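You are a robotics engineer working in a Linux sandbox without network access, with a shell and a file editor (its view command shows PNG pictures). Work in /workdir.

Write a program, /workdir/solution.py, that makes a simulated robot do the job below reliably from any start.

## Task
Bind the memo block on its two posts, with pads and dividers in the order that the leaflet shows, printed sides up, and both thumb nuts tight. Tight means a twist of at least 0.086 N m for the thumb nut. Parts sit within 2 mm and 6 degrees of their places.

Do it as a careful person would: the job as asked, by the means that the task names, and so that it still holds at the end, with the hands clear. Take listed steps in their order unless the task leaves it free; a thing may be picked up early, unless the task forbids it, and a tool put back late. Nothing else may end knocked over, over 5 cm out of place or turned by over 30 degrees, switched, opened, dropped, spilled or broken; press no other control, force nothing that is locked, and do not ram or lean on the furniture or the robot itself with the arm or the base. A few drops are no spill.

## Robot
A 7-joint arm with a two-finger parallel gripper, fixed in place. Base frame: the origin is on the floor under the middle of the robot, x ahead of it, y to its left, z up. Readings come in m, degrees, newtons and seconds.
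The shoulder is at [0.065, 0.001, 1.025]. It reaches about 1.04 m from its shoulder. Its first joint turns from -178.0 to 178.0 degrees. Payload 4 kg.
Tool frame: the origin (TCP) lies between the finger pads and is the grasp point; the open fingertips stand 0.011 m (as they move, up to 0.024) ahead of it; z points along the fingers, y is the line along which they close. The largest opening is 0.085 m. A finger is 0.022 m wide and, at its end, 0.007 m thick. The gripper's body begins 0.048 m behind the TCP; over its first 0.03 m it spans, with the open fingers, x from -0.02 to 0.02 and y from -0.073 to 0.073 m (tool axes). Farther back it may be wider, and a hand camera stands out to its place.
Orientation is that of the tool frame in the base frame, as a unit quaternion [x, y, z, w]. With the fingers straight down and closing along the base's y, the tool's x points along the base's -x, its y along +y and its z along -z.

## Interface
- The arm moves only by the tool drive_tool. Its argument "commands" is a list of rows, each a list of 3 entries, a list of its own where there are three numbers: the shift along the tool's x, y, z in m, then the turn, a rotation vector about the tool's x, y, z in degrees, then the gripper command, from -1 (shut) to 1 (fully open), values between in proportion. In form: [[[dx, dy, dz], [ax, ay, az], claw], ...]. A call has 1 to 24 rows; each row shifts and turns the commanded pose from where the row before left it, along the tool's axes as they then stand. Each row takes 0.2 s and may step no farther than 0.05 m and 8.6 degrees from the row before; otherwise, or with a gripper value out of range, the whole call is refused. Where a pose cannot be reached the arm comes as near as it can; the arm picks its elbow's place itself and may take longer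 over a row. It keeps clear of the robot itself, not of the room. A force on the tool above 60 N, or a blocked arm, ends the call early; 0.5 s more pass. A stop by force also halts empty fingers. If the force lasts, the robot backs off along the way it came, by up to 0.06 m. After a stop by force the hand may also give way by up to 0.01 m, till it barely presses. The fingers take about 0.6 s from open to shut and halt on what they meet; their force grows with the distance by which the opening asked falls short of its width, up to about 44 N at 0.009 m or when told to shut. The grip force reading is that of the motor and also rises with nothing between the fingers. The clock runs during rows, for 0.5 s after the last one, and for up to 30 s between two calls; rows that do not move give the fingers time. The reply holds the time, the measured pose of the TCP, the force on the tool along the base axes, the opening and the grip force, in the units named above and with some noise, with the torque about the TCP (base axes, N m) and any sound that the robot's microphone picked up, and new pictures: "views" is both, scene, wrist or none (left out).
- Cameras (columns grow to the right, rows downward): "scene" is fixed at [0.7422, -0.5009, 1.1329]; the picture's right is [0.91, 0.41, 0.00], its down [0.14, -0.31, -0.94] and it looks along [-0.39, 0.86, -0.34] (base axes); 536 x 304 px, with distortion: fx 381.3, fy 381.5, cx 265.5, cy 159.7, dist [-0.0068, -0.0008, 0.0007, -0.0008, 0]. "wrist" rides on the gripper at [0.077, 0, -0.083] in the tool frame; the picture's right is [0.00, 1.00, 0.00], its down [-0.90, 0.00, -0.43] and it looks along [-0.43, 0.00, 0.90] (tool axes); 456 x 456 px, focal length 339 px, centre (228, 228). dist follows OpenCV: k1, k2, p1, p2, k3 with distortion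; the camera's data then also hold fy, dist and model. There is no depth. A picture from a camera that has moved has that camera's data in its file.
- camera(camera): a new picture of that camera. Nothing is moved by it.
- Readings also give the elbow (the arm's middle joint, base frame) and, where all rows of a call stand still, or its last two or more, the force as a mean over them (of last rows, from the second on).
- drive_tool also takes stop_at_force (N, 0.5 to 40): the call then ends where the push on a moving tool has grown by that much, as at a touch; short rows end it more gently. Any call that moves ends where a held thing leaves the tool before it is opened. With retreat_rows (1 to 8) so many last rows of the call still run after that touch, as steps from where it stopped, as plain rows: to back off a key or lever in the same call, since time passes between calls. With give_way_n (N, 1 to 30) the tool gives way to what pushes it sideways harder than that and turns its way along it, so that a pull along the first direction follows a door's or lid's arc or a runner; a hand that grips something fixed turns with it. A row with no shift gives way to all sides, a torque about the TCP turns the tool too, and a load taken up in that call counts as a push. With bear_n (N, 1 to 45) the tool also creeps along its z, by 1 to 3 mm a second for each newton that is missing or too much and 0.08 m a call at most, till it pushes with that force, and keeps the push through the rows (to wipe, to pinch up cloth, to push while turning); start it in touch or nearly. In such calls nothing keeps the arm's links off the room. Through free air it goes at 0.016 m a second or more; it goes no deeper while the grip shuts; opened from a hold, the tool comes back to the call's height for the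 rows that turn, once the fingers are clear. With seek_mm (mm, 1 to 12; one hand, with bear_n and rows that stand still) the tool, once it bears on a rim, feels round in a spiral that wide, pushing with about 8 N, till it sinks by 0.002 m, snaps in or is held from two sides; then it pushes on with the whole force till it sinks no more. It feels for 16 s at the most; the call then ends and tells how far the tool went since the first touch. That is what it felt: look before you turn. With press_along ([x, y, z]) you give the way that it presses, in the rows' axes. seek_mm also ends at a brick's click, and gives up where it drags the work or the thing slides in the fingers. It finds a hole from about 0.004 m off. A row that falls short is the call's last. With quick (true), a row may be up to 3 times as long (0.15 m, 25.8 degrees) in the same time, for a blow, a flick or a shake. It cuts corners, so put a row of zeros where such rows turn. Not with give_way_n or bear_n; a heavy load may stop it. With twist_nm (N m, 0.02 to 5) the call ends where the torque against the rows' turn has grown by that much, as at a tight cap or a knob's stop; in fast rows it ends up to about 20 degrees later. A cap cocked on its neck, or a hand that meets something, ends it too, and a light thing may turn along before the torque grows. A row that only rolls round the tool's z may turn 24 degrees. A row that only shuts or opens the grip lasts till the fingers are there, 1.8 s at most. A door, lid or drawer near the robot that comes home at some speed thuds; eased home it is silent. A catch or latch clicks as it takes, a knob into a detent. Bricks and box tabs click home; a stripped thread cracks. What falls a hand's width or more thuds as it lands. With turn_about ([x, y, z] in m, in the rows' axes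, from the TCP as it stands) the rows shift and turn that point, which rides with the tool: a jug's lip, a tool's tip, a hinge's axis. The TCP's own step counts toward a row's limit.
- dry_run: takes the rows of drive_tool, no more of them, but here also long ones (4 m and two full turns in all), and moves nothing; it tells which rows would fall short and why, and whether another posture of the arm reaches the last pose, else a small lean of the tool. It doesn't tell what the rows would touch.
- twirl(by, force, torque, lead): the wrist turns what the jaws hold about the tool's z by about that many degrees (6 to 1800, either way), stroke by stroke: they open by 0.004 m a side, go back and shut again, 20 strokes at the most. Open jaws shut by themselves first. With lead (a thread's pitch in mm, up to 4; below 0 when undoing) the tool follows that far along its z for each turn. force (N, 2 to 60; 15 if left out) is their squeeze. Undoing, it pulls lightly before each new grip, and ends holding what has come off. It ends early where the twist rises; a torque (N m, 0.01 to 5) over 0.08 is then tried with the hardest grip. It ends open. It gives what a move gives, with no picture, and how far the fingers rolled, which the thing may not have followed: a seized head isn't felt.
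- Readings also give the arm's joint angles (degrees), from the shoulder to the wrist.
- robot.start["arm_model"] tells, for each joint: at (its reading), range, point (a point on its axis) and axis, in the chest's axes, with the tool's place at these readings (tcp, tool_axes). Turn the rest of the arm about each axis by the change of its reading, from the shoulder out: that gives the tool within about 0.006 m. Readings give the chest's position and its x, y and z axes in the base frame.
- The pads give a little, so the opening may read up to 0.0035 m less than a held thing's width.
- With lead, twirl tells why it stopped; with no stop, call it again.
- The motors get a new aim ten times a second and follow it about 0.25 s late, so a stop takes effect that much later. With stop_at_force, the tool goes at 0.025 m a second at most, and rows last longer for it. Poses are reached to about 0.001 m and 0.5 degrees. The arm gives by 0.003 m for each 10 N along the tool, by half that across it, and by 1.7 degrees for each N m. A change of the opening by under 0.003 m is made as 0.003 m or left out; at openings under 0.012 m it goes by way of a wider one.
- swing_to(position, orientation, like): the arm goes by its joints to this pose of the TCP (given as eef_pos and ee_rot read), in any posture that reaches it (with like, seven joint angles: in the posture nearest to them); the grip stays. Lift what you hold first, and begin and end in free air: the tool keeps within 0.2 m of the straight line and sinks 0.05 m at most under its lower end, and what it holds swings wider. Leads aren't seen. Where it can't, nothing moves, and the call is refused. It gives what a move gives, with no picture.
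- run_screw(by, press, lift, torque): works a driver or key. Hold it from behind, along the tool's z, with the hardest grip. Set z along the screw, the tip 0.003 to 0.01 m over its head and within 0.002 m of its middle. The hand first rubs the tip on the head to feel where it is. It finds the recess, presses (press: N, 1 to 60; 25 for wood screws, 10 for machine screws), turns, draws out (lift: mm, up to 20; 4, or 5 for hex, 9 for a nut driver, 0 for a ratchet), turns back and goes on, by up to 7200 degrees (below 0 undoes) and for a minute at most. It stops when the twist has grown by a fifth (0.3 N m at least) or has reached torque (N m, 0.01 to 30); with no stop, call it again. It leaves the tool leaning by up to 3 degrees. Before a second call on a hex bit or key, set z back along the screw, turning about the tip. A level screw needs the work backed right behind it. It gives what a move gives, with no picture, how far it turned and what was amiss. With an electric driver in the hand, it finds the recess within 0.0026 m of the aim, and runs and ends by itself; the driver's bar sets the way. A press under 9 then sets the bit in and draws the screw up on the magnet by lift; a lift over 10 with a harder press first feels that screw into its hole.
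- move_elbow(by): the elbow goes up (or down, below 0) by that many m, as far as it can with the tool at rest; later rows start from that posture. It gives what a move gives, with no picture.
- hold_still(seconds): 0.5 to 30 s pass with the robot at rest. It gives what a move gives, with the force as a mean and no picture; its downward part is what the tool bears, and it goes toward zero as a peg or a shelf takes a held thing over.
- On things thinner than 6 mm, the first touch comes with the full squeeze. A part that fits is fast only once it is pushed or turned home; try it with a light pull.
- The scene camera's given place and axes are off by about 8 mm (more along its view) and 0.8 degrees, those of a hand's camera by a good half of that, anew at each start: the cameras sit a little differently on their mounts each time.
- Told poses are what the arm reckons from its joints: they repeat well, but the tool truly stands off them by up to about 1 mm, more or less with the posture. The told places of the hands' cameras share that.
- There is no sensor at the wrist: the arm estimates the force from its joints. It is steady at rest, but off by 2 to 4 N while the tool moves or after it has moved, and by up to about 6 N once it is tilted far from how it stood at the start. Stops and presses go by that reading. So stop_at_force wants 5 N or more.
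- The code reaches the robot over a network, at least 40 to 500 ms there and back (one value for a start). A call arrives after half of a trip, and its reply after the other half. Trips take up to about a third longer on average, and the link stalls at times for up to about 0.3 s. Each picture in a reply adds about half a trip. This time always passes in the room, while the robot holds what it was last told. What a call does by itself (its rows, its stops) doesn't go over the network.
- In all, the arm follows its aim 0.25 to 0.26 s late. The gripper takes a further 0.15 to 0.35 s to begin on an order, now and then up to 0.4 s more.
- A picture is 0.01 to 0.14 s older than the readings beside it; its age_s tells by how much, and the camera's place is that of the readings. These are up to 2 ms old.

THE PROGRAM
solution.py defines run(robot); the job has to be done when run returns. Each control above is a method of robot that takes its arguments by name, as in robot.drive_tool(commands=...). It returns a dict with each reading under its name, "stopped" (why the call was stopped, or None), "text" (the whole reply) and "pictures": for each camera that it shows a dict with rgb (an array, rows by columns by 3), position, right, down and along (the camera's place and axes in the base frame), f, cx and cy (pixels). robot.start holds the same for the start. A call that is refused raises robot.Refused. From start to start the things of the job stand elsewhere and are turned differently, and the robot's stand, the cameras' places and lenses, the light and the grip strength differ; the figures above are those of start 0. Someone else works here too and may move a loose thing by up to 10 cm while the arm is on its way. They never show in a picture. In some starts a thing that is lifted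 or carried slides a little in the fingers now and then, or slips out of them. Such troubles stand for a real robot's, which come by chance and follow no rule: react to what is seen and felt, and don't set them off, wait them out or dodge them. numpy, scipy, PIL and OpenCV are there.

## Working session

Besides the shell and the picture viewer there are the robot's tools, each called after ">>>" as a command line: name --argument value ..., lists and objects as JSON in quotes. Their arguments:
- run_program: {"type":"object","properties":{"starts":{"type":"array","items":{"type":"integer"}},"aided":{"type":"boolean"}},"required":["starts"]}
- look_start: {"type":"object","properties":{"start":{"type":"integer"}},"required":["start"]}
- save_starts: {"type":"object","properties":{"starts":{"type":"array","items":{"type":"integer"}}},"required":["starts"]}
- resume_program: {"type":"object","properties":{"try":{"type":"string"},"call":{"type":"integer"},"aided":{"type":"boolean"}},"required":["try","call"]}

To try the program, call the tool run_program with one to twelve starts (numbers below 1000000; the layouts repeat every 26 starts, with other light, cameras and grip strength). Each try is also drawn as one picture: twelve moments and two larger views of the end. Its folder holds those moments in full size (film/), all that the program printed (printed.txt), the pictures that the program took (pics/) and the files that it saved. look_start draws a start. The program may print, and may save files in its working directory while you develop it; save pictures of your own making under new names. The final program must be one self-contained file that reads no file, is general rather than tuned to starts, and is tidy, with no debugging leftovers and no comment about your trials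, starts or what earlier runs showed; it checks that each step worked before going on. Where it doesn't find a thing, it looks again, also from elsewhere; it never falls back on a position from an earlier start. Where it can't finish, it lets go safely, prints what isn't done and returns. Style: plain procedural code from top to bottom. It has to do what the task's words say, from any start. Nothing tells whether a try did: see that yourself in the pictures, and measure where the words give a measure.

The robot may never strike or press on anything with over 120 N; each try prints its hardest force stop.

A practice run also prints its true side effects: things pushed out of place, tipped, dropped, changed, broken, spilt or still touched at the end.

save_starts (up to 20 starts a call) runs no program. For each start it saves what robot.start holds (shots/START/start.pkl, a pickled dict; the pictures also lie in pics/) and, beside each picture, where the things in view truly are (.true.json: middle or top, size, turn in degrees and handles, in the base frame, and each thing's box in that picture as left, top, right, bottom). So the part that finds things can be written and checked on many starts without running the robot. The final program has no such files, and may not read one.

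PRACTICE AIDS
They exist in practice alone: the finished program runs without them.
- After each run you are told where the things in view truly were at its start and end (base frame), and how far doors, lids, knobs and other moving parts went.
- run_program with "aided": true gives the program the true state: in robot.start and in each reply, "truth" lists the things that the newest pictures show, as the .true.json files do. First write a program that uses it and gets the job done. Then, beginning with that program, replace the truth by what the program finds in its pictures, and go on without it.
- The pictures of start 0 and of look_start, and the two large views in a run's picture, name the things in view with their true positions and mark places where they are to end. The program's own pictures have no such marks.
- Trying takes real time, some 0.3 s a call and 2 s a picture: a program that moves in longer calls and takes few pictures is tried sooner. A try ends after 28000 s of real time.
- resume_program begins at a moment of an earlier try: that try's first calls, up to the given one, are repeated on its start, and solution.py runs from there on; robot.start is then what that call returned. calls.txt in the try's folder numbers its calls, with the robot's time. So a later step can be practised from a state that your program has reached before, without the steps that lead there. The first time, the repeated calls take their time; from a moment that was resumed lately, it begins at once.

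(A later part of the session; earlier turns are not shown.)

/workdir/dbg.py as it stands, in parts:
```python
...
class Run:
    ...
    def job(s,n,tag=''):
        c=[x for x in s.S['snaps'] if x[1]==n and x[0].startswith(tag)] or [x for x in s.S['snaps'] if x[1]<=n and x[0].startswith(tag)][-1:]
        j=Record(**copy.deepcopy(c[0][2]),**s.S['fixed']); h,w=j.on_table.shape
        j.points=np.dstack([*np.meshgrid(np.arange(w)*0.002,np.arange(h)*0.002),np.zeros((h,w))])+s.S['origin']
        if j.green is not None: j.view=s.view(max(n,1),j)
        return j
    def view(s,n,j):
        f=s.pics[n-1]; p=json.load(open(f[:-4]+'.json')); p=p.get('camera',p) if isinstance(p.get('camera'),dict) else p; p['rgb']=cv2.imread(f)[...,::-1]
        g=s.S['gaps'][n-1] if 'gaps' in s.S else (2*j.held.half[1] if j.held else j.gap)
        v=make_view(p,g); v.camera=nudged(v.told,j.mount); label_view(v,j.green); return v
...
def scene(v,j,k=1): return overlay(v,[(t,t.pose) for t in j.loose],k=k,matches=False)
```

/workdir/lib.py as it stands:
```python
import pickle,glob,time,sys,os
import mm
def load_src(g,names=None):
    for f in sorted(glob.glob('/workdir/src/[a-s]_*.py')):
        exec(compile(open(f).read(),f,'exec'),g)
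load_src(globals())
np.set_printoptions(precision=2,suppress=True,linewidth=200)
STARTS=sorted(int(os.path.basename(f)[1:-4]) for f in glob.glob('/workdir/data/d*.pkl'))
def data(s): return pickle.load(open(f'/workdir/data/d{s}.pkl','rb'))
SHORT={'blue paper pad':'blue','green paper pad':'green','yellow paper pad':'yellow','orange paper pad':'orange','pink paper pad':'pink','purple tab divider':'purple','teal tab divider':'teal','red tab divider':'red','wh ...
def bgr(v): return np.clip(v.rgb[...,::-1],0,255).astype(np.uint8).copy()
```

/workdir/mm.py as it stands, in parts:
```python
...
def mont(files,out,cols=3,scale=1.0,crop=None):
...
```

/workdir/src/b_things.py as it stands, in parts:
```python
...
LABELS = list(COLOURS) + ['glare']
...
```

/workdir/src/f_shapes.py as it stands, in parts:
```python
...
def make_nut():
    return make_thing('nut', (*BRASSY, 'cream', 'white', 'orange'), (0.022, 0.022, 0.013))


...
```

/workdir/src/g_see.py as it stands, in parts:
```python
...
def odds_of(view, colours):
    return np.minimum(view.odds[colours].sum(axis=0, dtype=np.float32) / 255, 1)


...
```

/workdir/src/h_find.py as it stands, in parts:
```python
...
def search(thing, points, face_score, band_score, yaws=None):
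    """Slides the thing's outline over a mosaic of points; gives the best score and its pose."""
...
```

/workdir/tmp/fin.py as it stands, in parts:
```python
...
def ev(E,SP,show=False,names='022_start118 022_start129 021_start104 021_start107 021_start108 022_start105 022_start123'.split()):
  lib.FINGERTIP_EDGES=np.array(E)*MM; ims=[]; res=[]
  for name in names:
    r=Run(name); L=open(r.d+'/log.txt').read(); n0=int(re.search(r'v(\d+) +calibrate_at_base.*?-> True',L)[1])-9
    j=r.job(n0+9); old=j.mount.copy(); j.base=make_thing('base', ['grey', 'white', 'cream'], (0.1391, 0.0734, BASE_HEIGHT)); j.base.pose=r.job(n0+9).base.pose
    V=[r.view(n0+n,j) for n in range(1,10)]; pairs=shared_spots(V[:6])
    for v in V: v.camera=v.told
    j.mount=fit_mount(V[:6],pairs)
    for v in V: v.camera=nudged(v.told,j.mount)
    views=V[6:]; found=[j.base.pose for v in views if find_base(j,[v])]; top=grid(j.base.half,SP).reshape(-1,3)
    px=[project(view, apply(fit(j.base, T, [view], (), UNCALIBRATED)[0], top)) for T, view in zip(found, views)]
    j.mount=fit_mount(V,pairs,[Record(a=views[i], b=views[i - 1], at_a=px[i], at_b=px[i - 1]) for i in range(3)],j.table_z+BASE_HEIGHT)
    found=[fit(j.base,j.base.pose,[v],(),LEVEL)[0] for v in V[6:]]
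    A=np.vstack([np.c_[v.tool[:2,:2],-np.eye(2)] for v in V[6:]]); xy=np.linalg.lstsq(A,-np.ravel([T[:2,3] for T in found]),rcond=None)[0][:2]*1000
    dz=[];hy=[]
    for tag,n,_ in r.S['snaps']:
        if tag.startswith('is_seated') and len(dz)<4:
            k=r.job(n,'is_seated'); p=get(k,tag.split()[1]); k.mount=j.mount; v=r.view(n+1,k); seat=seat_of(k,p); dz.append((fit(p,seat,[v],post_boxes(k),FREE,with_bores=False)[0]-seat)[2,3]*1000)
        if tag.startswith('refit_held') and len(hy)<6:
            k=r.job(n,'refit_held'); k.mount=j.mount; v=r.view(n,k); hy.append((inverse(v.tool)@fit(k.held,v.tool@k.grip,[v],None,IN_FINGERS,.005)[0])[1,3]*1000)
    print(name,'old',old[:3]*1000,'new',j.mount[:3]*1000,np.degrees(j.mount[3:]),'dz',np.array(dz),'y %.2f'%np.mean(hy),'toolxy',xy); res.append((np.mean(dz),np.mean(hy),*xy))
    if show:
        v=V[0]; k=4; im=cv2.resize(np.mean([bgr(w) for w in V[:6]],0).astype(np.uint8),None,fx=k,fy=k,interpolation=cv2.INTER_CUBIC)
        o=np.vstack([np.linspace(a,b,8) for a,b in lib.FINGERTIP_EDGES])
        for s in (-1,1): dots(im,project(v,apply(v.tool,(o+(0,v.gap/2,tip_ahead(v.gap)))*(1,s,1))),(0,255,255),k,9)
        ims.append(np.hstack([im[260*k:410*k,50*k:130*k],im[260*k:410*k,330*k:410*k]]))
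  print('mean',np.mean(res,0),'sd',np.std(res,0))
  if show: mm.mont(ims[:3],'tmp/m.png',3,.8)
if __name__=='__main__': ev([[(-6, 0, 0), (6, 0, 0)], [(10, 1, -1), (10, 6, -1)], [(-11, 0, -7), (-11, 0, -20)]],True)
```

```bash
cd /workdir && grep -v "sighting" runs/035_start117/log.txt | cut -c1-170 | tail -48; python3 - <<'P'
from dbg import *
r=Run('035_start117'); n=len(r.pics)
print(n)
P
```

```text
  903 v113 thread_on -> True 
  903 v113 pick_up nut True
  909 v114  best_grasp nut -> plan(spin15 lean0 shift0 depth9.5 cost0.0 roll4 direct) (447.3 91.3 753.0 y1.9 t0.0) sh1.00
  914 v115  best_grasp nut -> plan(spin0 lean0 shift0 depth9.5 cost0.0 roll-7 direct) (447.5 91.2 753.0 y5.9 t0.0) sh0.92
  926 v115  feel  -> 0.72m  z768.0
  930 v116  refit_held  -> 0.25m (-0.7 0.1 15.0 y7.3 t0.2) gap21.6 F21 sh0.96 0.98
  930 v116 pick_up -> True gap21.6 F21
  930 v116 screw_on
  930 v116  hover_over_posts
  938 v117   refit_held  -> 0.00m (-0.7 0.1 15.0 y7.3 t0.2) gap21.6 F21 sh0.94 0.96
  938 v117   refit_base  -> True (374.7 451.4 765.9 y114.8 t0.0)
  941 v118   refit_held  -> 0.00m (-0.7 0.1 15.0 y7.3 t0.2) gap21.6 F21 sh0.94 0.94
  941 v118  hover_over_posts -> (372.9 411.3 840.4 y52.7 t0.0) 
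  964 v118  ease_down (372.9 411.3 840.4 y52.7 t0.0) -> 6.57m of 10.0 miss [-0.29 -0.4 ] F[1.8, -1.6, 4.6]
  994 v118  SHORT clock: 993.9|eef_pos: [0.3658, 0.4148, 0.8225]|ee_rot: [0.895, 0.447, 0.002, 0.002]|contact_force: [-0.5, 0.4, -1.2]|mean force: [-0.51, 0.35, -1.24]| w
  995 v118  twirl None z822.0 920.0 [-1.2, -0.3, -1.2] 
 1057 v118  twirl None z823.1 720.0 [-1.6, 1.1, -0.7] 
 1117 v118  twirl the twist at the wrist rose to the torque asked for z822.9 425.0 [-1.3, 0.8, -0.3] 
 1170 v118  twirl the twist at the wrist rose to the torque asked for z822.9 2.0 [1.0, 0.9, -1.5] 
 1182 v118  tighten -> 5.74 
 1183 v118 screw_on -> True 
 1183 v118 pick_up nut True
 1186 v119  best_grasp nut -> plan(spin60 lean0 shift0 depth9.5 cost0.0 roll1 direct) (279.1 408.6 753.0 y2.5 t0.0) sh1.00
 1191 v120  best_grasp nut -> plan(spin60 lean0 shift0 depth9.5 cost0.0 roll-3 direct) (279.2 408.5 753.0 y-1.2 t0.0) sh0.83
 1198 v120  feel  -> -0.06m  z767.2
 1202 v121  refit_held  -> 0.36m (0.6 -0.0 14.2 y67.7 t0.3) gap22.0 F23 sh0.71 0.77
 1202 v121 pick_up -> True gap22.0 F23
 1202 v121 screw_on
 1202 v121  hover_over_posts
 1206 v122   refit_held  -> 0.00m (0.6 -0.0 14.2 y67.7 t0.3) gap22.0 F23 sh0.96 0.96
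 1206 v122   refit_base  -> False (374.7 451.4 765.9 y114.8 t0.0)
 1206 v122   find_base [] -> True (362.4 449.6 766.0 y-68.7 t0.0)
 1209 v123   refit_held  -> 0.00m (0.6 -0.0 14.2 y67.7 t0.3) gap22.0 F23 sh0.96 0.94
 1209 v123   refit_base  -> True (362.0 448.1 766.0 y-69.0 t0.0)
 1212 v124   refit_held  -> 0.00m (0.6 -0.0 14.2 y67.7 t0.3) gap22.0 F23 sh1.00 0.96
 1212 v124  hover_over_posts -> (392.3 420.8 839.7 y51.7 t0.0) 
 1231 v124  ease_down (392.3 420.8 839.7 y51.7 t0.0) -> 10.54m of 10.0 miss [-0.3   0.11] F[-0.2, 0.8, -0.7]
 1242 v124  twirl the grip shut on nothing z834.8 440.0 [-0.8, 0.4, -0.9] 
 1300 v124  tighten -> 0.00m 
 1300 v124  take_off
 1302 v124   set_down
 1305 v124   set_down -> None 
 1305 v124  take_off -> None 
 1305 v124 screw_on -> False 
 1305 v124 unearth nut
 1305 v124  look_for nut
 1351 v137  look_for -> False 
 1351 v137 unearth -> False 
137
```

```bash
cd /workdir && python3 - <<'P'
import re,glob
for f in sorted(glob.glob('runs/03[25]_*/log.txt')):
    L=open(f).read().split('\n')
    for i,l in enumerate(L):
        if 'ease_down' in l and 'of 10.0' in l:
            g=[x for x in L[:i] if 'refit_held' in x][-1]; fe=[x for x in L[:i] if 'feel' in x][-1]; bg=[x for x in L[:i] if 'best_grasp' in x][-1]
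            tw=[x for x in L[i:] if 'twirl' in x][:1]; tt=[x for x in L[i:] if 'tighten' in x][:1]
            print(f[5:17],'nutz',re.findall(r'\(([^()]*)\) sh',bg)[0].split()[2],'feel',fe.split('->')[1],'grip',re.search(r'\((.*?) y',g)[1],'hover',re.search(r'\((.*?) y',l)[1].split()[2],re.search(r'-> (.*)',l)[1],'| tw',re.search(r'z([\d.]+)',tw[0])[1] if tw else '',tt[0][-6:] if tt else '')
P
```

```text
032_start111 nutz 753.2 feel  0.25m  z767.7 grip -0.5 0.0 14.6 hover 840.2 8.39m of 10.0 miss [0.36 0.02] F[-3.1, -1.7, 3.0] | tw 828.8  5.79 
032_start111 nutz 759.2 feel  0.35m  z776.1 grip -0.7 -0.0 16.9 hover 842.5 9.31m of 10.0 miss [-0.03  0.12] F[-0.8, -3.3, 3.9] | tw 830.7  5.79 
032_start114 nutz 753.1 feel  -0.60m  z766.7 grip 0.2 -0.2 13.7 hover 839.2 7.91m of 10.0 miss [0.13 0.37] F[-2.4, -3.7, 3.1] | tw 830.5  5.78 
032_start114 nutz 753.1 feel  0.61m  z767.9 grip -0.6 -0.1 14.9 hover 840.4 8.58m of 10.0 miss [-0.25 -0.36] F[-0.6, 1.1, 5.2] | tw 827.0  5.76 
032_start118 nutz 752.6 feel  -0.63m  z766.2 grip 1.6 0.1 13.6 hover 838.7 7.08m of 10.0 miss [ 0.62 -0.15] F[-1.6, 2.6, 3.7] | tw 824.8  5.80 
032_start118 nutz 752.6 feel  -0.70m  z766.2 grip 0.5 0.0 13.6 hover 838.7 8.21m of 10.0 miss [0.01 0.37] F[-2.6, -1.9, 4.7] | tw 827.0  5.88 
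035_start115 nutz 753.8 feel  -0.04m  z768.0 grip -0.3 -0.2 14.2 hover 840.5 8.61m of 10.0 miss [-0.37  0.05] F[3.2, -2.4, 6.5] | tw 829.2  5.83 
035_start115 nutz 759.8 feel  -0.21m  z773.8 grip 1.4 -0.1 14.1 hover 840.3 7.99m of 10.0 miss [0.13 0.  ] F[1.2, -1.6, 6.6] | tw 829.8  5.85 
035_start117 nutz 753.0 feel  0.72m  z768.0 grip -0.7 0.1 15.0 hover 840.4 6.57m of 10.0 miss [-0.29 -0.4 ] F[1.8, -1.6, 4.6] | tw 822.0  5.74 
035_start117 nutz 753.0 feel  -0.06m  z767.2 grip 0.6 -0.0 14.2 hover 839.7 10.54m of 10.0 miss [-0.3   0.11] F[-0.2, 0.8, -0.7] | tw 834.8 0.00m 
035_start119 nutz 759.8 feel  0.36m  z774.0 grip 0.0 -0.0 14.1 hover 840.4 8.83m of 10.0 miss [ 0.11 -0.14] F[-1.8, -0.6, 6.7] | tw 828.2  5.81 
035_start119 nutz 753.8 feel  -0.59m  z767.0 grip -0.3 -0.1 13.2 hover 839.5 8.63m of 10.0 miss [-0.22 -0.05] F[1.5, -0.1, 5.2] | tw 826.4  5.76 
035_start120 nutz 753.1 feel  -0.49m  z766.9 grip -0.1 -0.0 13.8 hover 839.4 8.18m of 10.0 miss [-0.09 -0.34] F[2.1, -0.6, 7.2] | tw 826.5  5.66 
035_start120 nutz 759.1 feel  -0.37m  z773.0 grip 1.0 0.1 13.9 hover 839.5 7.12m of 10.0 miss [0.11 0.51] F[1.8, -2.4, 3.9] | tw 829.2  5.81 
035_start121 nutz 752.8 feel  -0.61m  z766.4 grip 1.5 0.0 13.6 hover 838.9 7.57m of 10.0 miss [ 0.03 -0.09] F[0.1, -0.8, 3.2] | tw 830.8  5.77 
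035_start121 nutz 752.8 feel  -0.50m  z766.5 grip -0.0 0.1 13.8 hover 839.0 8.65m of 10.0 miss [-0.28  0.07] F[-2.8, -4.9, 6.3] | tw 830.8  5.81 
035_start122 nutz 753.1 feel  -0.44m  z766.9 grip 0.7 0.1 13.9 hover 839.4 8.29m of 10.0 miss [-0.01 -0.05] F[3.7, 0.5, 6.1] | tw 829.2  5.80 
035_start122 nutz 759.1 feel  -0.83m  z772.0 grip 1.6 -0.0 12.9 hover 838.5 7.11m of 10.0 miss [-0.41 -0.38] F[3.2, 3.6, 4.8] | tw 827.6  5.86 
035_start124 nutz 753.7 feel  -0.24m  z767.7 grip -0.5 -0.0 14.0 hover 840.1 8.82m of 10.0 miss [-0.1  -0.01] F[0.7, -1.6, 5.4] | tw 828.6  5.75 
035_start124 nutz 753.6 feel  0.11m  z768.0 grip 0.2 0.0 14.4 hover 840.5 8.83m of 10.0 miss [ 0.36 -0.15] F[-3.0, 0.9, 4.2] | tw 828.1  5.80 
035_start126 nutz 753.1 feel  0.53m  z768.0 grip 0.4 0.0 14.8 hover 840.4 8.49m of 10.0 miss [ 0.14 -0.19] F[-1.7, 0.7, 3.8] | tw 829.8  5.81 
035_start126 nutz 753.1 feel  -0.69m  z766.7 grip 0.5 0.0 13.6 hover 839.2 8.31m of 10.0 miss [-0.12 -0.13] F[2.0, -2.1, 5.6] | tw 827.4  5.78 
035_start127 nutz 751.5 feel  -0.78m  z765.0 grip 1.5 -0.0 13.5 hover 837.5 8.21m of 10.0 miss [-0.09 -0.41] F[1.4, 1.9, 4.9] | tw 828.1  5.81 
035_start127 nutz 751.5 feel  -0.75m  z765.2 grip 2.4 0.2 13.7 hover 837.7 7.76m of 10.0 miss [-0.01 -0.55] F[1.3, 1.3, 5.5] | tw 828.0  5.75 
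035_start128 nutz 753.3 feel  -0.02m  z767.6 grip -0.6 -0.0 14.3 hover 840.1 8.56m of 10.0 miss [-0.31  0.22] F[2.8, -0.3, 7.3] | tw 828.9  5.77 
035_start128 nutz 753.3 feel  0.09m  z767.7 grip -0.1 0.0 14.4 hover 840.2 8.90m of 10.0 miss [ 0.02 -0.13] F[-4.0, 2.2, 7.0] | tw 828.1  5.74 
```

```bash
cd /workdir && python3 - <<'P'
from dbg import *
r=Run('035_start117'); j=r.job(124,'look_for')
nut=make_nut(); ims=[]
for n in (125,126):
    v=r.view(n,j); ims+=[bgr(v),np.dstack([odds_of(v,[LABELS.index(c) for c in cs]) for cs in (['glare'],['brass','yellow'],['orange'])]).__mul__(255).astype(np.uint8)]
r=Run('035_start125'); j=r.job(30,'look_for')
for n in (34,35): ims.append(scene(r.view(n,j),j))
r=Run('035_start110')
for n in (67,len(r.pics)-30): ims.append(bgr(r.view(n,j)))
mm.mont(ims,'tmp/m.png',4,0.9)
P
grep -v "sighting\|refit_held" runs/035_start110/log.txt | cut -c1-150 | tail -42
```

```text
  938 v128 pick_up strip True
  941 v129  best_grasp strip -> plan(spin0 lean14 shift-12 depth5.5 cost1.2 roll-44 direct) (464.7 281.2 914.1 y-1.8 t0.0) sh0.45
  944 v130 pick_up -> False gap23.7 F0
  944 v130 pick_up strip True
  947 v131 pick_up -> False gap23.7 F0
  947 v131 pick_up strip True
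  950 v132  best_grasp strip -> plan(spin180 lean14 shift0 depth5.5 cost0.8 roll-39 direct) (462.3 282.3 914.3 y-178.2 t0.0) sh0.30
  953 v133  best_grasp strip -> plan(spin180 lean14 shift0 depth5.5 cost0.8 roll-35 direct) (466.1 281.7 909.0 y179.4 t14.2) sh0.28
  965 v133  feel  -> -0.25m  z927.5
  967 v133  set_down
  969 v133  set_down -> None 
  969 v133 pick_up -> False gap23.7 F0
  969 v133 unearth strip
  969 v133  look_for strip
  975 v135  look_for -> True 
  975 v135 unearth -> True 
  975 v135 pick_up strip True
  978 v136  best_grasp strip -> plan(spin0 lean14 shift-12 depth5.5 cost1.3 roll-58 direct) (462.6 286.6 821.4 y-3.1 t19.5) sh0.79
  978 v136  slide_free strip
  978 v136   plan_slide strip -> [(466.4 286.6 847.4 y35.2 t14.0) ] (466.4 286.6 847.4 y35.2 t14.0)[-12.39 -38.03   0.  ]
  984 v136   feel  -> -0.40m  z842.7
  987 v136   SHORT clock: 986.8|eef_pos: [0.4549, 0.2482, 0.8168]|ee_rot: [0.945, 0.302, 0.118, -0.039]|contact_force: [-0.3, 1.2, 0.3]|mean force: [-
  988 v136  slide_free -> True 
  988 v136 pick_up -> False gap11.6 F0
  988 v136 pick_up strip True
  990 v137  best_grasp strip -> plan(spin180 lean14 shift0 depth5.5 cost0.9 roll-55 direct) (459.4 284.0 817.4 y175.6 t14.6) sh0.77
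  995 v138  best_grasp strip -> plan(spin180 lean14 shift0 depth5.5 cost0.9 roll-49 direct) (462.9 285.6 809.2 y176.5 t6.5) sh0.69
 1002 v138  feel  -> 0.10m  z829.5
 1004 v138  set_down
 1007 v138  set_down -> None 
 1007 v138 pick_up -> False gap24.4 F0
 1007 v138 unearth strip
 1007 v138  look_for strip
 1012 v140  look_for -> True 
 1012 v140 unearth -> True 
 1012 v140 pick_up strip True
 1015 v141 pick_up -> False gap24.4 F0
 1015 v141 pick_up strip True
 1018 v142  best_grasp strip -> plan(spin0 lean14 shift0 depth5.5 cost0.8 roll-34 direct) (444.9 284.2 912.7 y1.3 t16.5) sh0.30
 1022 v143 pick_up -> False gap24.4 F0
 1022 v143 pick_up strip True
 1025 v144 pick_up -> False gap24.4 F0
```

View /workdir/tmp/m.png

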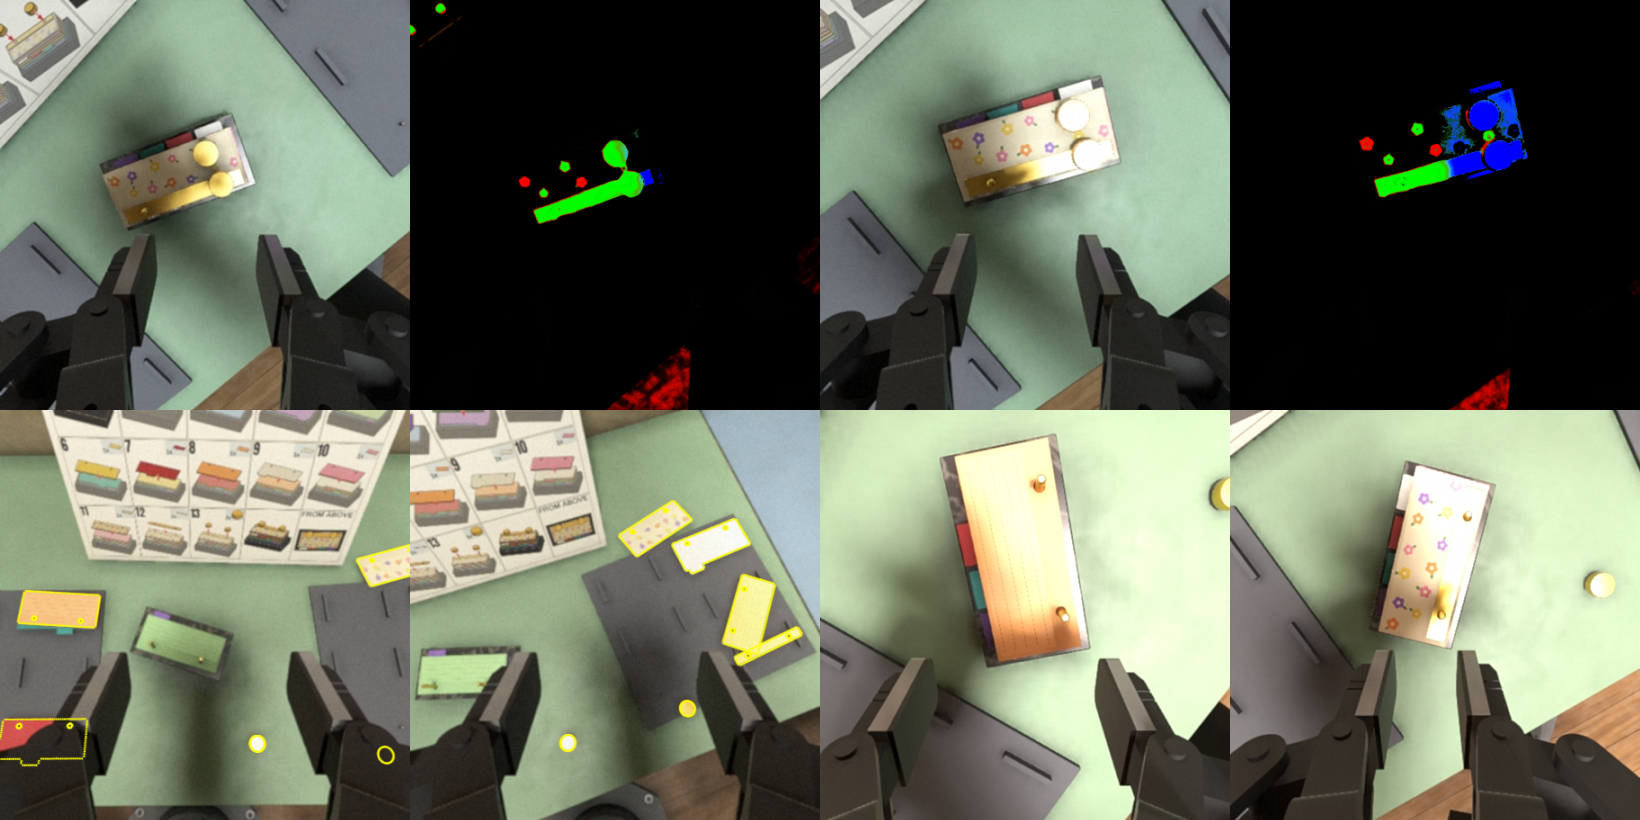

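```bash
cd /workdir && wc -l src/*.py && cat src/a_head.py src/b_things.py src/c_geom.py src/d_arm.py
```

```text
    31 src/a_head.py
    40 src/b_things.py
    90 src/c_geom.py
   126 src/d_arm.py
    95 src/e_cam.py
    74 src/f_shapes.py
    53 src/g_see.py
   158 src/h_find.py
   265 src/i_scene.py
   336 src/j_plan.py
   451 src/k_steps.py
    41 src/t_collect.py
    15 src/t_creep.py
    17 src/t_flip.py
    61 src/t_mech.py
    15 src/t_mech2.py
    24 src/t_mech3.py
    31 src/t_mech4.py
    37 src/t_mech5.py
    69 src/z_debug.py
  2029 total
"""Binds the memo block: stacks its parts on the two posts and tightens both thumb nuts."""
from types import SimpleNamespace as Record

import cv2
import numpy as np
from scipy.optimize import least_squares, linear_sum_assignment
from scipy.spatial.transform import Rotation

MM = 0.001
UP = np.array([0.0, 0.0, 1.0])
TABLE_Z = 0.74

# The arm and its hand, in the tool's axes where they belong to the tool.
SHOULDER = np.array([0.06, 0.0, 1.025])
UPPER_ARM, FOREARM, WRIST_TO_TCP = 0.4208, 0.3143, 0.3095
WRIST_RANGE = (0.285, 0.722)
MAX_ROLL, MIN_BEND = 160.0, 7.0
FULL_GAP = 0.085
TIP_BY_GAP = np.array([[0, 12, 25, 42, 51, 55, 68, 85], [23.9, 24.0, 23.7, 22.2, 20.8, 20.1, 16.8, 10.8]]) * MM
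FINGERTIP_EDGES = np.array([[(-6, 0, 0), (6, 0, 0)], [(9.5, 0.5, -1.2), (9.5, 3, -1.2)], [(-11, 0, -7), (-11, 0, -20)]]) * MM
CAMERA_AT = np.array([0.077, 0.0, -0.0833])
CAMERA_AXES = Rotation.from_euler('xyz', [-25.48, 0, 90], degrees=True).as_matrix()


# How things are handled.
OPEN_BY = 0.01
SQUEEZE_BY = 0.0065
HOVER, CARRY_HEIGHT = 0.006, 0.024
TOPPLE = 112.0
NUT_TWIST = 0.17
THREAD_LEAD, FULL_TURNS = 0.8, 5.7

# Colours from shade to full light, as log(red / green), log(blue / green) and log(green), less those of the table.
COLOURS = {
    'table': [(0.07, -0.13, -1.5), (0.02, -0.04, -0.6), (0.0, 0.0, -0.1), (0.0, 0.0, 0.3)],
    'grey': [(0.22, 0.1, -2.2), (0.17, 0.17, -1.1), (0.15, 0.19, -0.6), (0.15, 0.2, -0.2)],
    'white': [(0.22, 0.07, -0.5), (0.18, 0.12, 0.1), (0.17, 0.15, 0.4), (0.17, 0.15, 0.7)],
    'wood': [(0.45, -0.08, -1.9), (0.42, -0.05, -1.2), (0.38, -0.02, -0.8), (0.33, 0.02, -0.55)],
    'blue': [(0.06, 0.25, -1.3), (0.0, 0.31, -0.8), (-0.04, 0.35, -0.1), (-0.04, 0.35, 0.45)],
    'green': [(0.03, -0.29, -1.2), (-0.01, -0.21, -0.6), (-0.04, -0.15, 0.0), (-0.03, -0.11, 0.5)],
    'yellow': [(0.38, -0.63, -1.1), (0.33, -0.54, -0.5), (0.25, -0.41, 0.2), (0.23, -0.37, 0.65)],
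    'orange': [(0.63, -0.4, -1.3), (0.54, -0.3, -0.6), (0.45, -0.23, 0.1), (0.42, -0.21, 0.45)],
    'pink': [(0.6, 0.16, -1.3), (0.54, 0.23, -0.6), (0.45, 0.27, 0.1), (0.42, 0.27, 0.4)],
    'purple': [(0.55, 0.6, -1.8), (0.49, 0.63, -1.2), (0.43, 0.67, -0.6), (0.41, 0.65, 0.0)],
    'teal': [(-0.5, 0.0, -1.5), (-0.53, 0.05, -0.9), (-0.59, 0.14, -0.1), (-0.55, 0.14, 0.3)],
    'red': [(1.28, 0.02, -2.4), (1.2, 0.05, -1.8), (1.06, 0.15, -1.2), (0.99, 0.18, -0.4)],
    'cream': [(0.33, -0.1, -1.0), (0.28, -0.06, -0.4), (0.22, 0.02, 0.1), (0.2, 0.03, 0.6)],
    'brass': [(0.45, -0.8, -1.9), (0.42, -0.72, -0.9), (0.34, -0.55, 0.05), (0.17, -0.1, 0.5)],
}
LABELS = list(COLOURS) + ['glare']
BRASSY = ('brass', 'yellow', 'glare')
PALE = ('white', 'cream', 'wood', 'grey', 'glare')
PADS = ('blue', 'green', 'yellow', 'orange', 'pink')
TAB_MIDDLES = {'white': -0.042, 'red': -0.014, 'teal': 0.014, 'purple': 0.042}
POST_X, POST_Y, POST_TOP = 0.036, 0.019, 0.0405
HOLE_Y = 0.017
RULED_LINES = 0.00625 - 0.00682 * np.arange(5)
BASE_HEIGHT, BOARD_HEIGHT, RAIL_HEIGHT = 0.026, 0.006, 0.007
RAILS = [(x, y) for x in (-0.123, -0.027, 0.027, 0.123) for y in (-0.092, 0.0, 0.092)]
SLOTS = [(x, y) for x in (-0.075, 0.075) for y in (-0.092, 0.0, 0.092)]
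PINS = [(-0.105, -0.092), (-0.045, -0.092), (0.045, 0.092), (0.105, 0.092)]
SHEET_COLOURS = [LABELS.index(c) for c in (*PADS, *TAB_MIDDLES, 'cream', 'brass')]

# How far a fit may move a thing, along and about its own axes.
FREE = (0.02, 0.02, 0.02, 0.4, 0.4, 0.4)
NEARLY_LEVEL = (0.02, 0.02, 0.0005, 0.006, 0.006, 0.4)
LEVEL = (0.02, 0.02, 0.00003, 0.0002, 0.0002, 0.4)
UNCALIBRATED = (0.02, 0.02, 0.02, 0.003, 0.003, 0.1)
UPRIGHT = (0.02, 0.02, 0.02, 0.0002, 0.0002, 0.0002)
IN_FINGERS = (0.02, 0.001, 0.02, 0.002, 0.4, 0.01)
FIXED = (1e-7,) * 6

# ---------------------------------------------------------------- geometry

def unit(v):
    return v / np.maximum(np.linalg.norm(v, axis=-1, keepdims=True), 1e-12)


def wrap(degrees):
    return (degrees + 180.0) % 360.0 - 180.0


def turn(axis, degrees):
    return Rotation.from_euler(axis, degrees, degrees=True).as_matrix()


def pose(position, axes=np.eye(3)):
    T = np.eye(4)
    T[:3, :3], T[:3, 3] = axes, position
    return T


def inverse(T):
    return pose(-T[:3, :3].T @ T[:3, 3], T[:3, :3].T)


def apply(T, points):
    return np.asarray(points) @ T[:3, :3].T + T[:3, 3]


def shifted(T, by):
    return pose(T[:3, 3] + by, T[:3, :3])


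def nudged(T, step):
    """The pose moved by a shift and a rotation vector, both in its own axes."""
    return T @ pose(step[:3], Rotation.from_rotvec(step[3:]).as_matrix())


def heading(v):
    return np.degrees(np.arctan2(v[1], v[0]))


def toward(degrees):
    return np.array([np.cos(np.radians(degrees)), np.sin(np.radians(degrees)), 0.0])


def bearing(point):
    return heading(point - SHOULDER)


def angle_between(a, b):
    return np.degrees(np.arccos(np.clip(unit(a) @ unit(b), -1, 1)))


def fingers_down(yaw, lean=0.0):
    """Tool axes with the camera toward yaw; a lean takes the wrist away from the camera's side."""
    return turn('z', yaw) @ np.diag([1.0, -1.0, -1.0]) @ turn('y', lean)


def yaw_of(T):
    """Where the tool's x would point if the tool were stood upright the shortest way."""
    return heading((T[0, 0] - T[1, 1], T[1, 0] + T[0, 1]))


def wrist_of(T):
    return T[:3, 3] - WRIST_TO_TCP * T[:3, 2]


def roll_of(T):
    """How far the camera is turned from pointing away from the robot: about the last joint's angle."""
    return wrap(yaw_of(T) - bearing(wrist_of(T)))


def bend_of(T):
    """How far the hand points below the line of the forearm, with the elbow up. Near zero the wrist flips."""
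    arm = wrist_of(T) - SHOULDER
    span = np.linalg.norm(arm)
    forearm = np.arcsin(arm[2] / span) - np.arccos(np.clip((FOREARM ** 2 + span ** 2 - UPPER_ARM ** 2) / (2 * FOREARM * span), -1, 1))
    return np.degrees(forearm - np.arctan2(T[2, 2], T[:3, 2] @ toward(heading(arm))))


def reachable(T, leeway=0.0):
    span = np.linalg.norm(wrist_of(T) - SHOULDER)
    return (WRIST_RANGE[0] - leeway < span < WRIST_RANGE[1] + leeway and abs(roll_of(T)) < MAX_ROLL + 500 * leeway
            and bend_of(T) > MIN_BEND - 500 * leeway)


def tip_ahead(gap):
    return np.interp(gap, *TIP_BY_GAP)



# ---------------------------------------------------------------- moving the arm

def tool_pose(reading):
    return pose(reading['eef_pos'], Rotation.from_quat(reading['ee_rot']).as_matrix())


def note(job, reading, aim=None):
    """Keeps a reply, and the pose that the arm is now commanded to: the aim, or else the measured one."""
    job.reading, job.tool = reading, shifted(tool_pose(reading), job.bias)
    job.aim = job.tool if aim is None else aim


def off_aim(job):
    off = inverse(job.aim) @ job.tool
    return max(np.linalg.norm(off[:3, 3]), 0.1 * Rotation.from_matrix(off[:3, :3]).magnitude())


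def drive(job, path, **options):
    """One call with a row for each pose. A stop leaves the arm commanded to where it is."""
    rows, claw = [], float(np.clip(2 * job.gap / FULL_GAP - 1, -1, 1))
    for before, T in zip([job.aim, *path], path):
        step = inverse(before) @ T
        rows.append([step[:3, 3].tolist(), Rotation.from_matrix(step[:3, :3]).as_rotvec(degrees=True).tolist(), claw])
    reading = job.robot.drive_tool(commands=rows, **{'views': 'none', **options})
    note(job, reading, None if reading['stopped'] else path[-1])
    return not reading['stopped']


def between(A, B, step=0.04):
    """Poses along the straight line from A to B. The tool keeps its lean and turns the way that its last joint allows."""
    yaw, end_yaw = yaw_of(A), yaw_of(B)
    swing = roll_of(B) - roll_of(A) + wrap(bearing(wrist_of(B)) - bearing(wrist_of(A)))
    lean = turn('z', -yaw) @ A[:3, :3]
    change = Rotation.from_matrix(turn('z', -end_yaw) @ B[:3, :3] @ lean.T).as_rotvec()
    rotation = abs(swing) + np.degrees(np.linalg.norm(change))
    count = int(max(1, np.ceil(np.linalg.norm(B[:3, 3] - A[:3, 3]) / step), np.ceil(rotation / 8.0)))
    return [pose(A[:3, 3] + k * (B[:3, 3] - A[:3, 3]), turn('z', yaw + k * swing) @ Rotation.from_rotvec(k * change).as_matrix() @ lean)
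            for k in np.arange(1, count + 1) / count]


def through(start, *goals, step=0.04):
    path = [start]
    for goal in goals:
        path += between(path[-1], goal, step)
    return path[1:]


def follow(job, path, gap=None, **options):
    """Drives through the poses. Tells whether the arm got to the last one unhindered."""
    job.gap = job.gap if gap is None else gap
    for first in range(0, len(path), 24):
        if not drive(job, path[first:first + 24], **options):
            return False
        if off_aim(job) > 2 * MM and not drive(job, [job.aim] * 2):
            return False
        if off_aim(job) > 5 * MM:
            job.aim = job.tool
            return False
    return True


def move(job, *goals, gap=None, step=0.04, **options):
    return follow(job, through(job.aim, *goals, step=step), gap, **options)


def set_gap(job, gap):
    follow(job, [job.aim] * 3, gap)


def feel(job, shift, force=6.0):
    """Goes slowly by this shift, or till the hand touches something. Tells how far short it has stopped."""
    goal = job.tool[:3, 3] + shift
    move(job, shifted(job.aim, shift), step=0.004, stop_at_force=force)
    return unit(shift) @ (goal - job.tool[:3, 3])


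def settle_at(job, goal):
    """Moves to the goal and makes up for what the joints' friction leaves over."""
    move(job, goal, step=0.02)
    for _ in range(4):
        drive(job, [job.aim])
        miss = inverse(job.tool) @ goal
        turned = Rotation.from_matrix(miss[:3, :3])
        if not 0.5 * MM < max(np.linalg.norm(miss[:3, 3]), 0.06 * turned.magnitude()) < 6 * MM:
            break
        move(job, nudged(job.aim, 0.6 * np.r_[miss[:3, 3], turned.as_rotvec()]))


def ease_down(job, goal, spots, depth):
    """Sinks to this depth under the goal in short steps, and steers these spots of the tool along their plumb lines.
    Tells how far down the tool has come when it is there or is held up."""
    lag = job.tool[2, 3] - job.aim[2, 3]
    for count in range(36):
        now, sunk = apply(job.tool, spots), goal[2, 3] - job.tool[2, 3]
        if sunk > depth - 0.5 * MM or job.tool[2, 3] - job.aim[2, 3] - lag > 2.2 * MM:
            break
        miss, middle, line = (apply(goal, spots) - now) * (1, 1, 0), now.mean(axis=0), now[-1] - now[0]
        twist = np.degrees(np.cross(line, miss[-1] - miss[0])[2] / max(line @ line, MM ** 2))
        astray = np.linalg.norm(miss, axis=1).max() > 0.45 * MM and HOVER - 0.0025 < sunk < HOVER + 0.001 and count < 24
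        step = 0.45 * miss.mean(axis=0) - (0.1 if astray else 1.0) * MM * UP
        if not drive(job, [pose(middle + step, turn('z', 0.45 * twist)) @ pose(-middle) @ job.aim]):
            break
    return goal[2, 3] - job.tool[2, 3]


def swing(job, goal):
    """Goes by the joints to a pose in free air, with the elbow up, or else straight there."""
    like = [float(angle) for angle in (bearing(wrist_of(goal)), 10, 0, 90, 0, 70, roll_of(goal))]
    try:
        note(job, job.robot.swing_to(position=goal[:3, 3].tolist(), orientation=Rotation.from_matrix(goal[:3, :3]).as_quat().tolist(),
                                     like=like), goal)
    except job.robot.Refused:
        move(job, goal)


def raise_elbow(job):
    """Brings the elbow back up if it has sunk toward the table."""
    if job.reading['elbow'][2] < SHOULDER[2] - 0.05:
        note(job, job.robot.move_elbow(by=0.2), job.aim)


def holding(job):
    """Whether the fingers are still shut on the thing that was picked up."""
    return job.held is not None and -4 * MM < job.reading['finger_gap'] - 2 * job.held.half[1] < 0.02 and job.reading['grip_force'] > 4
```

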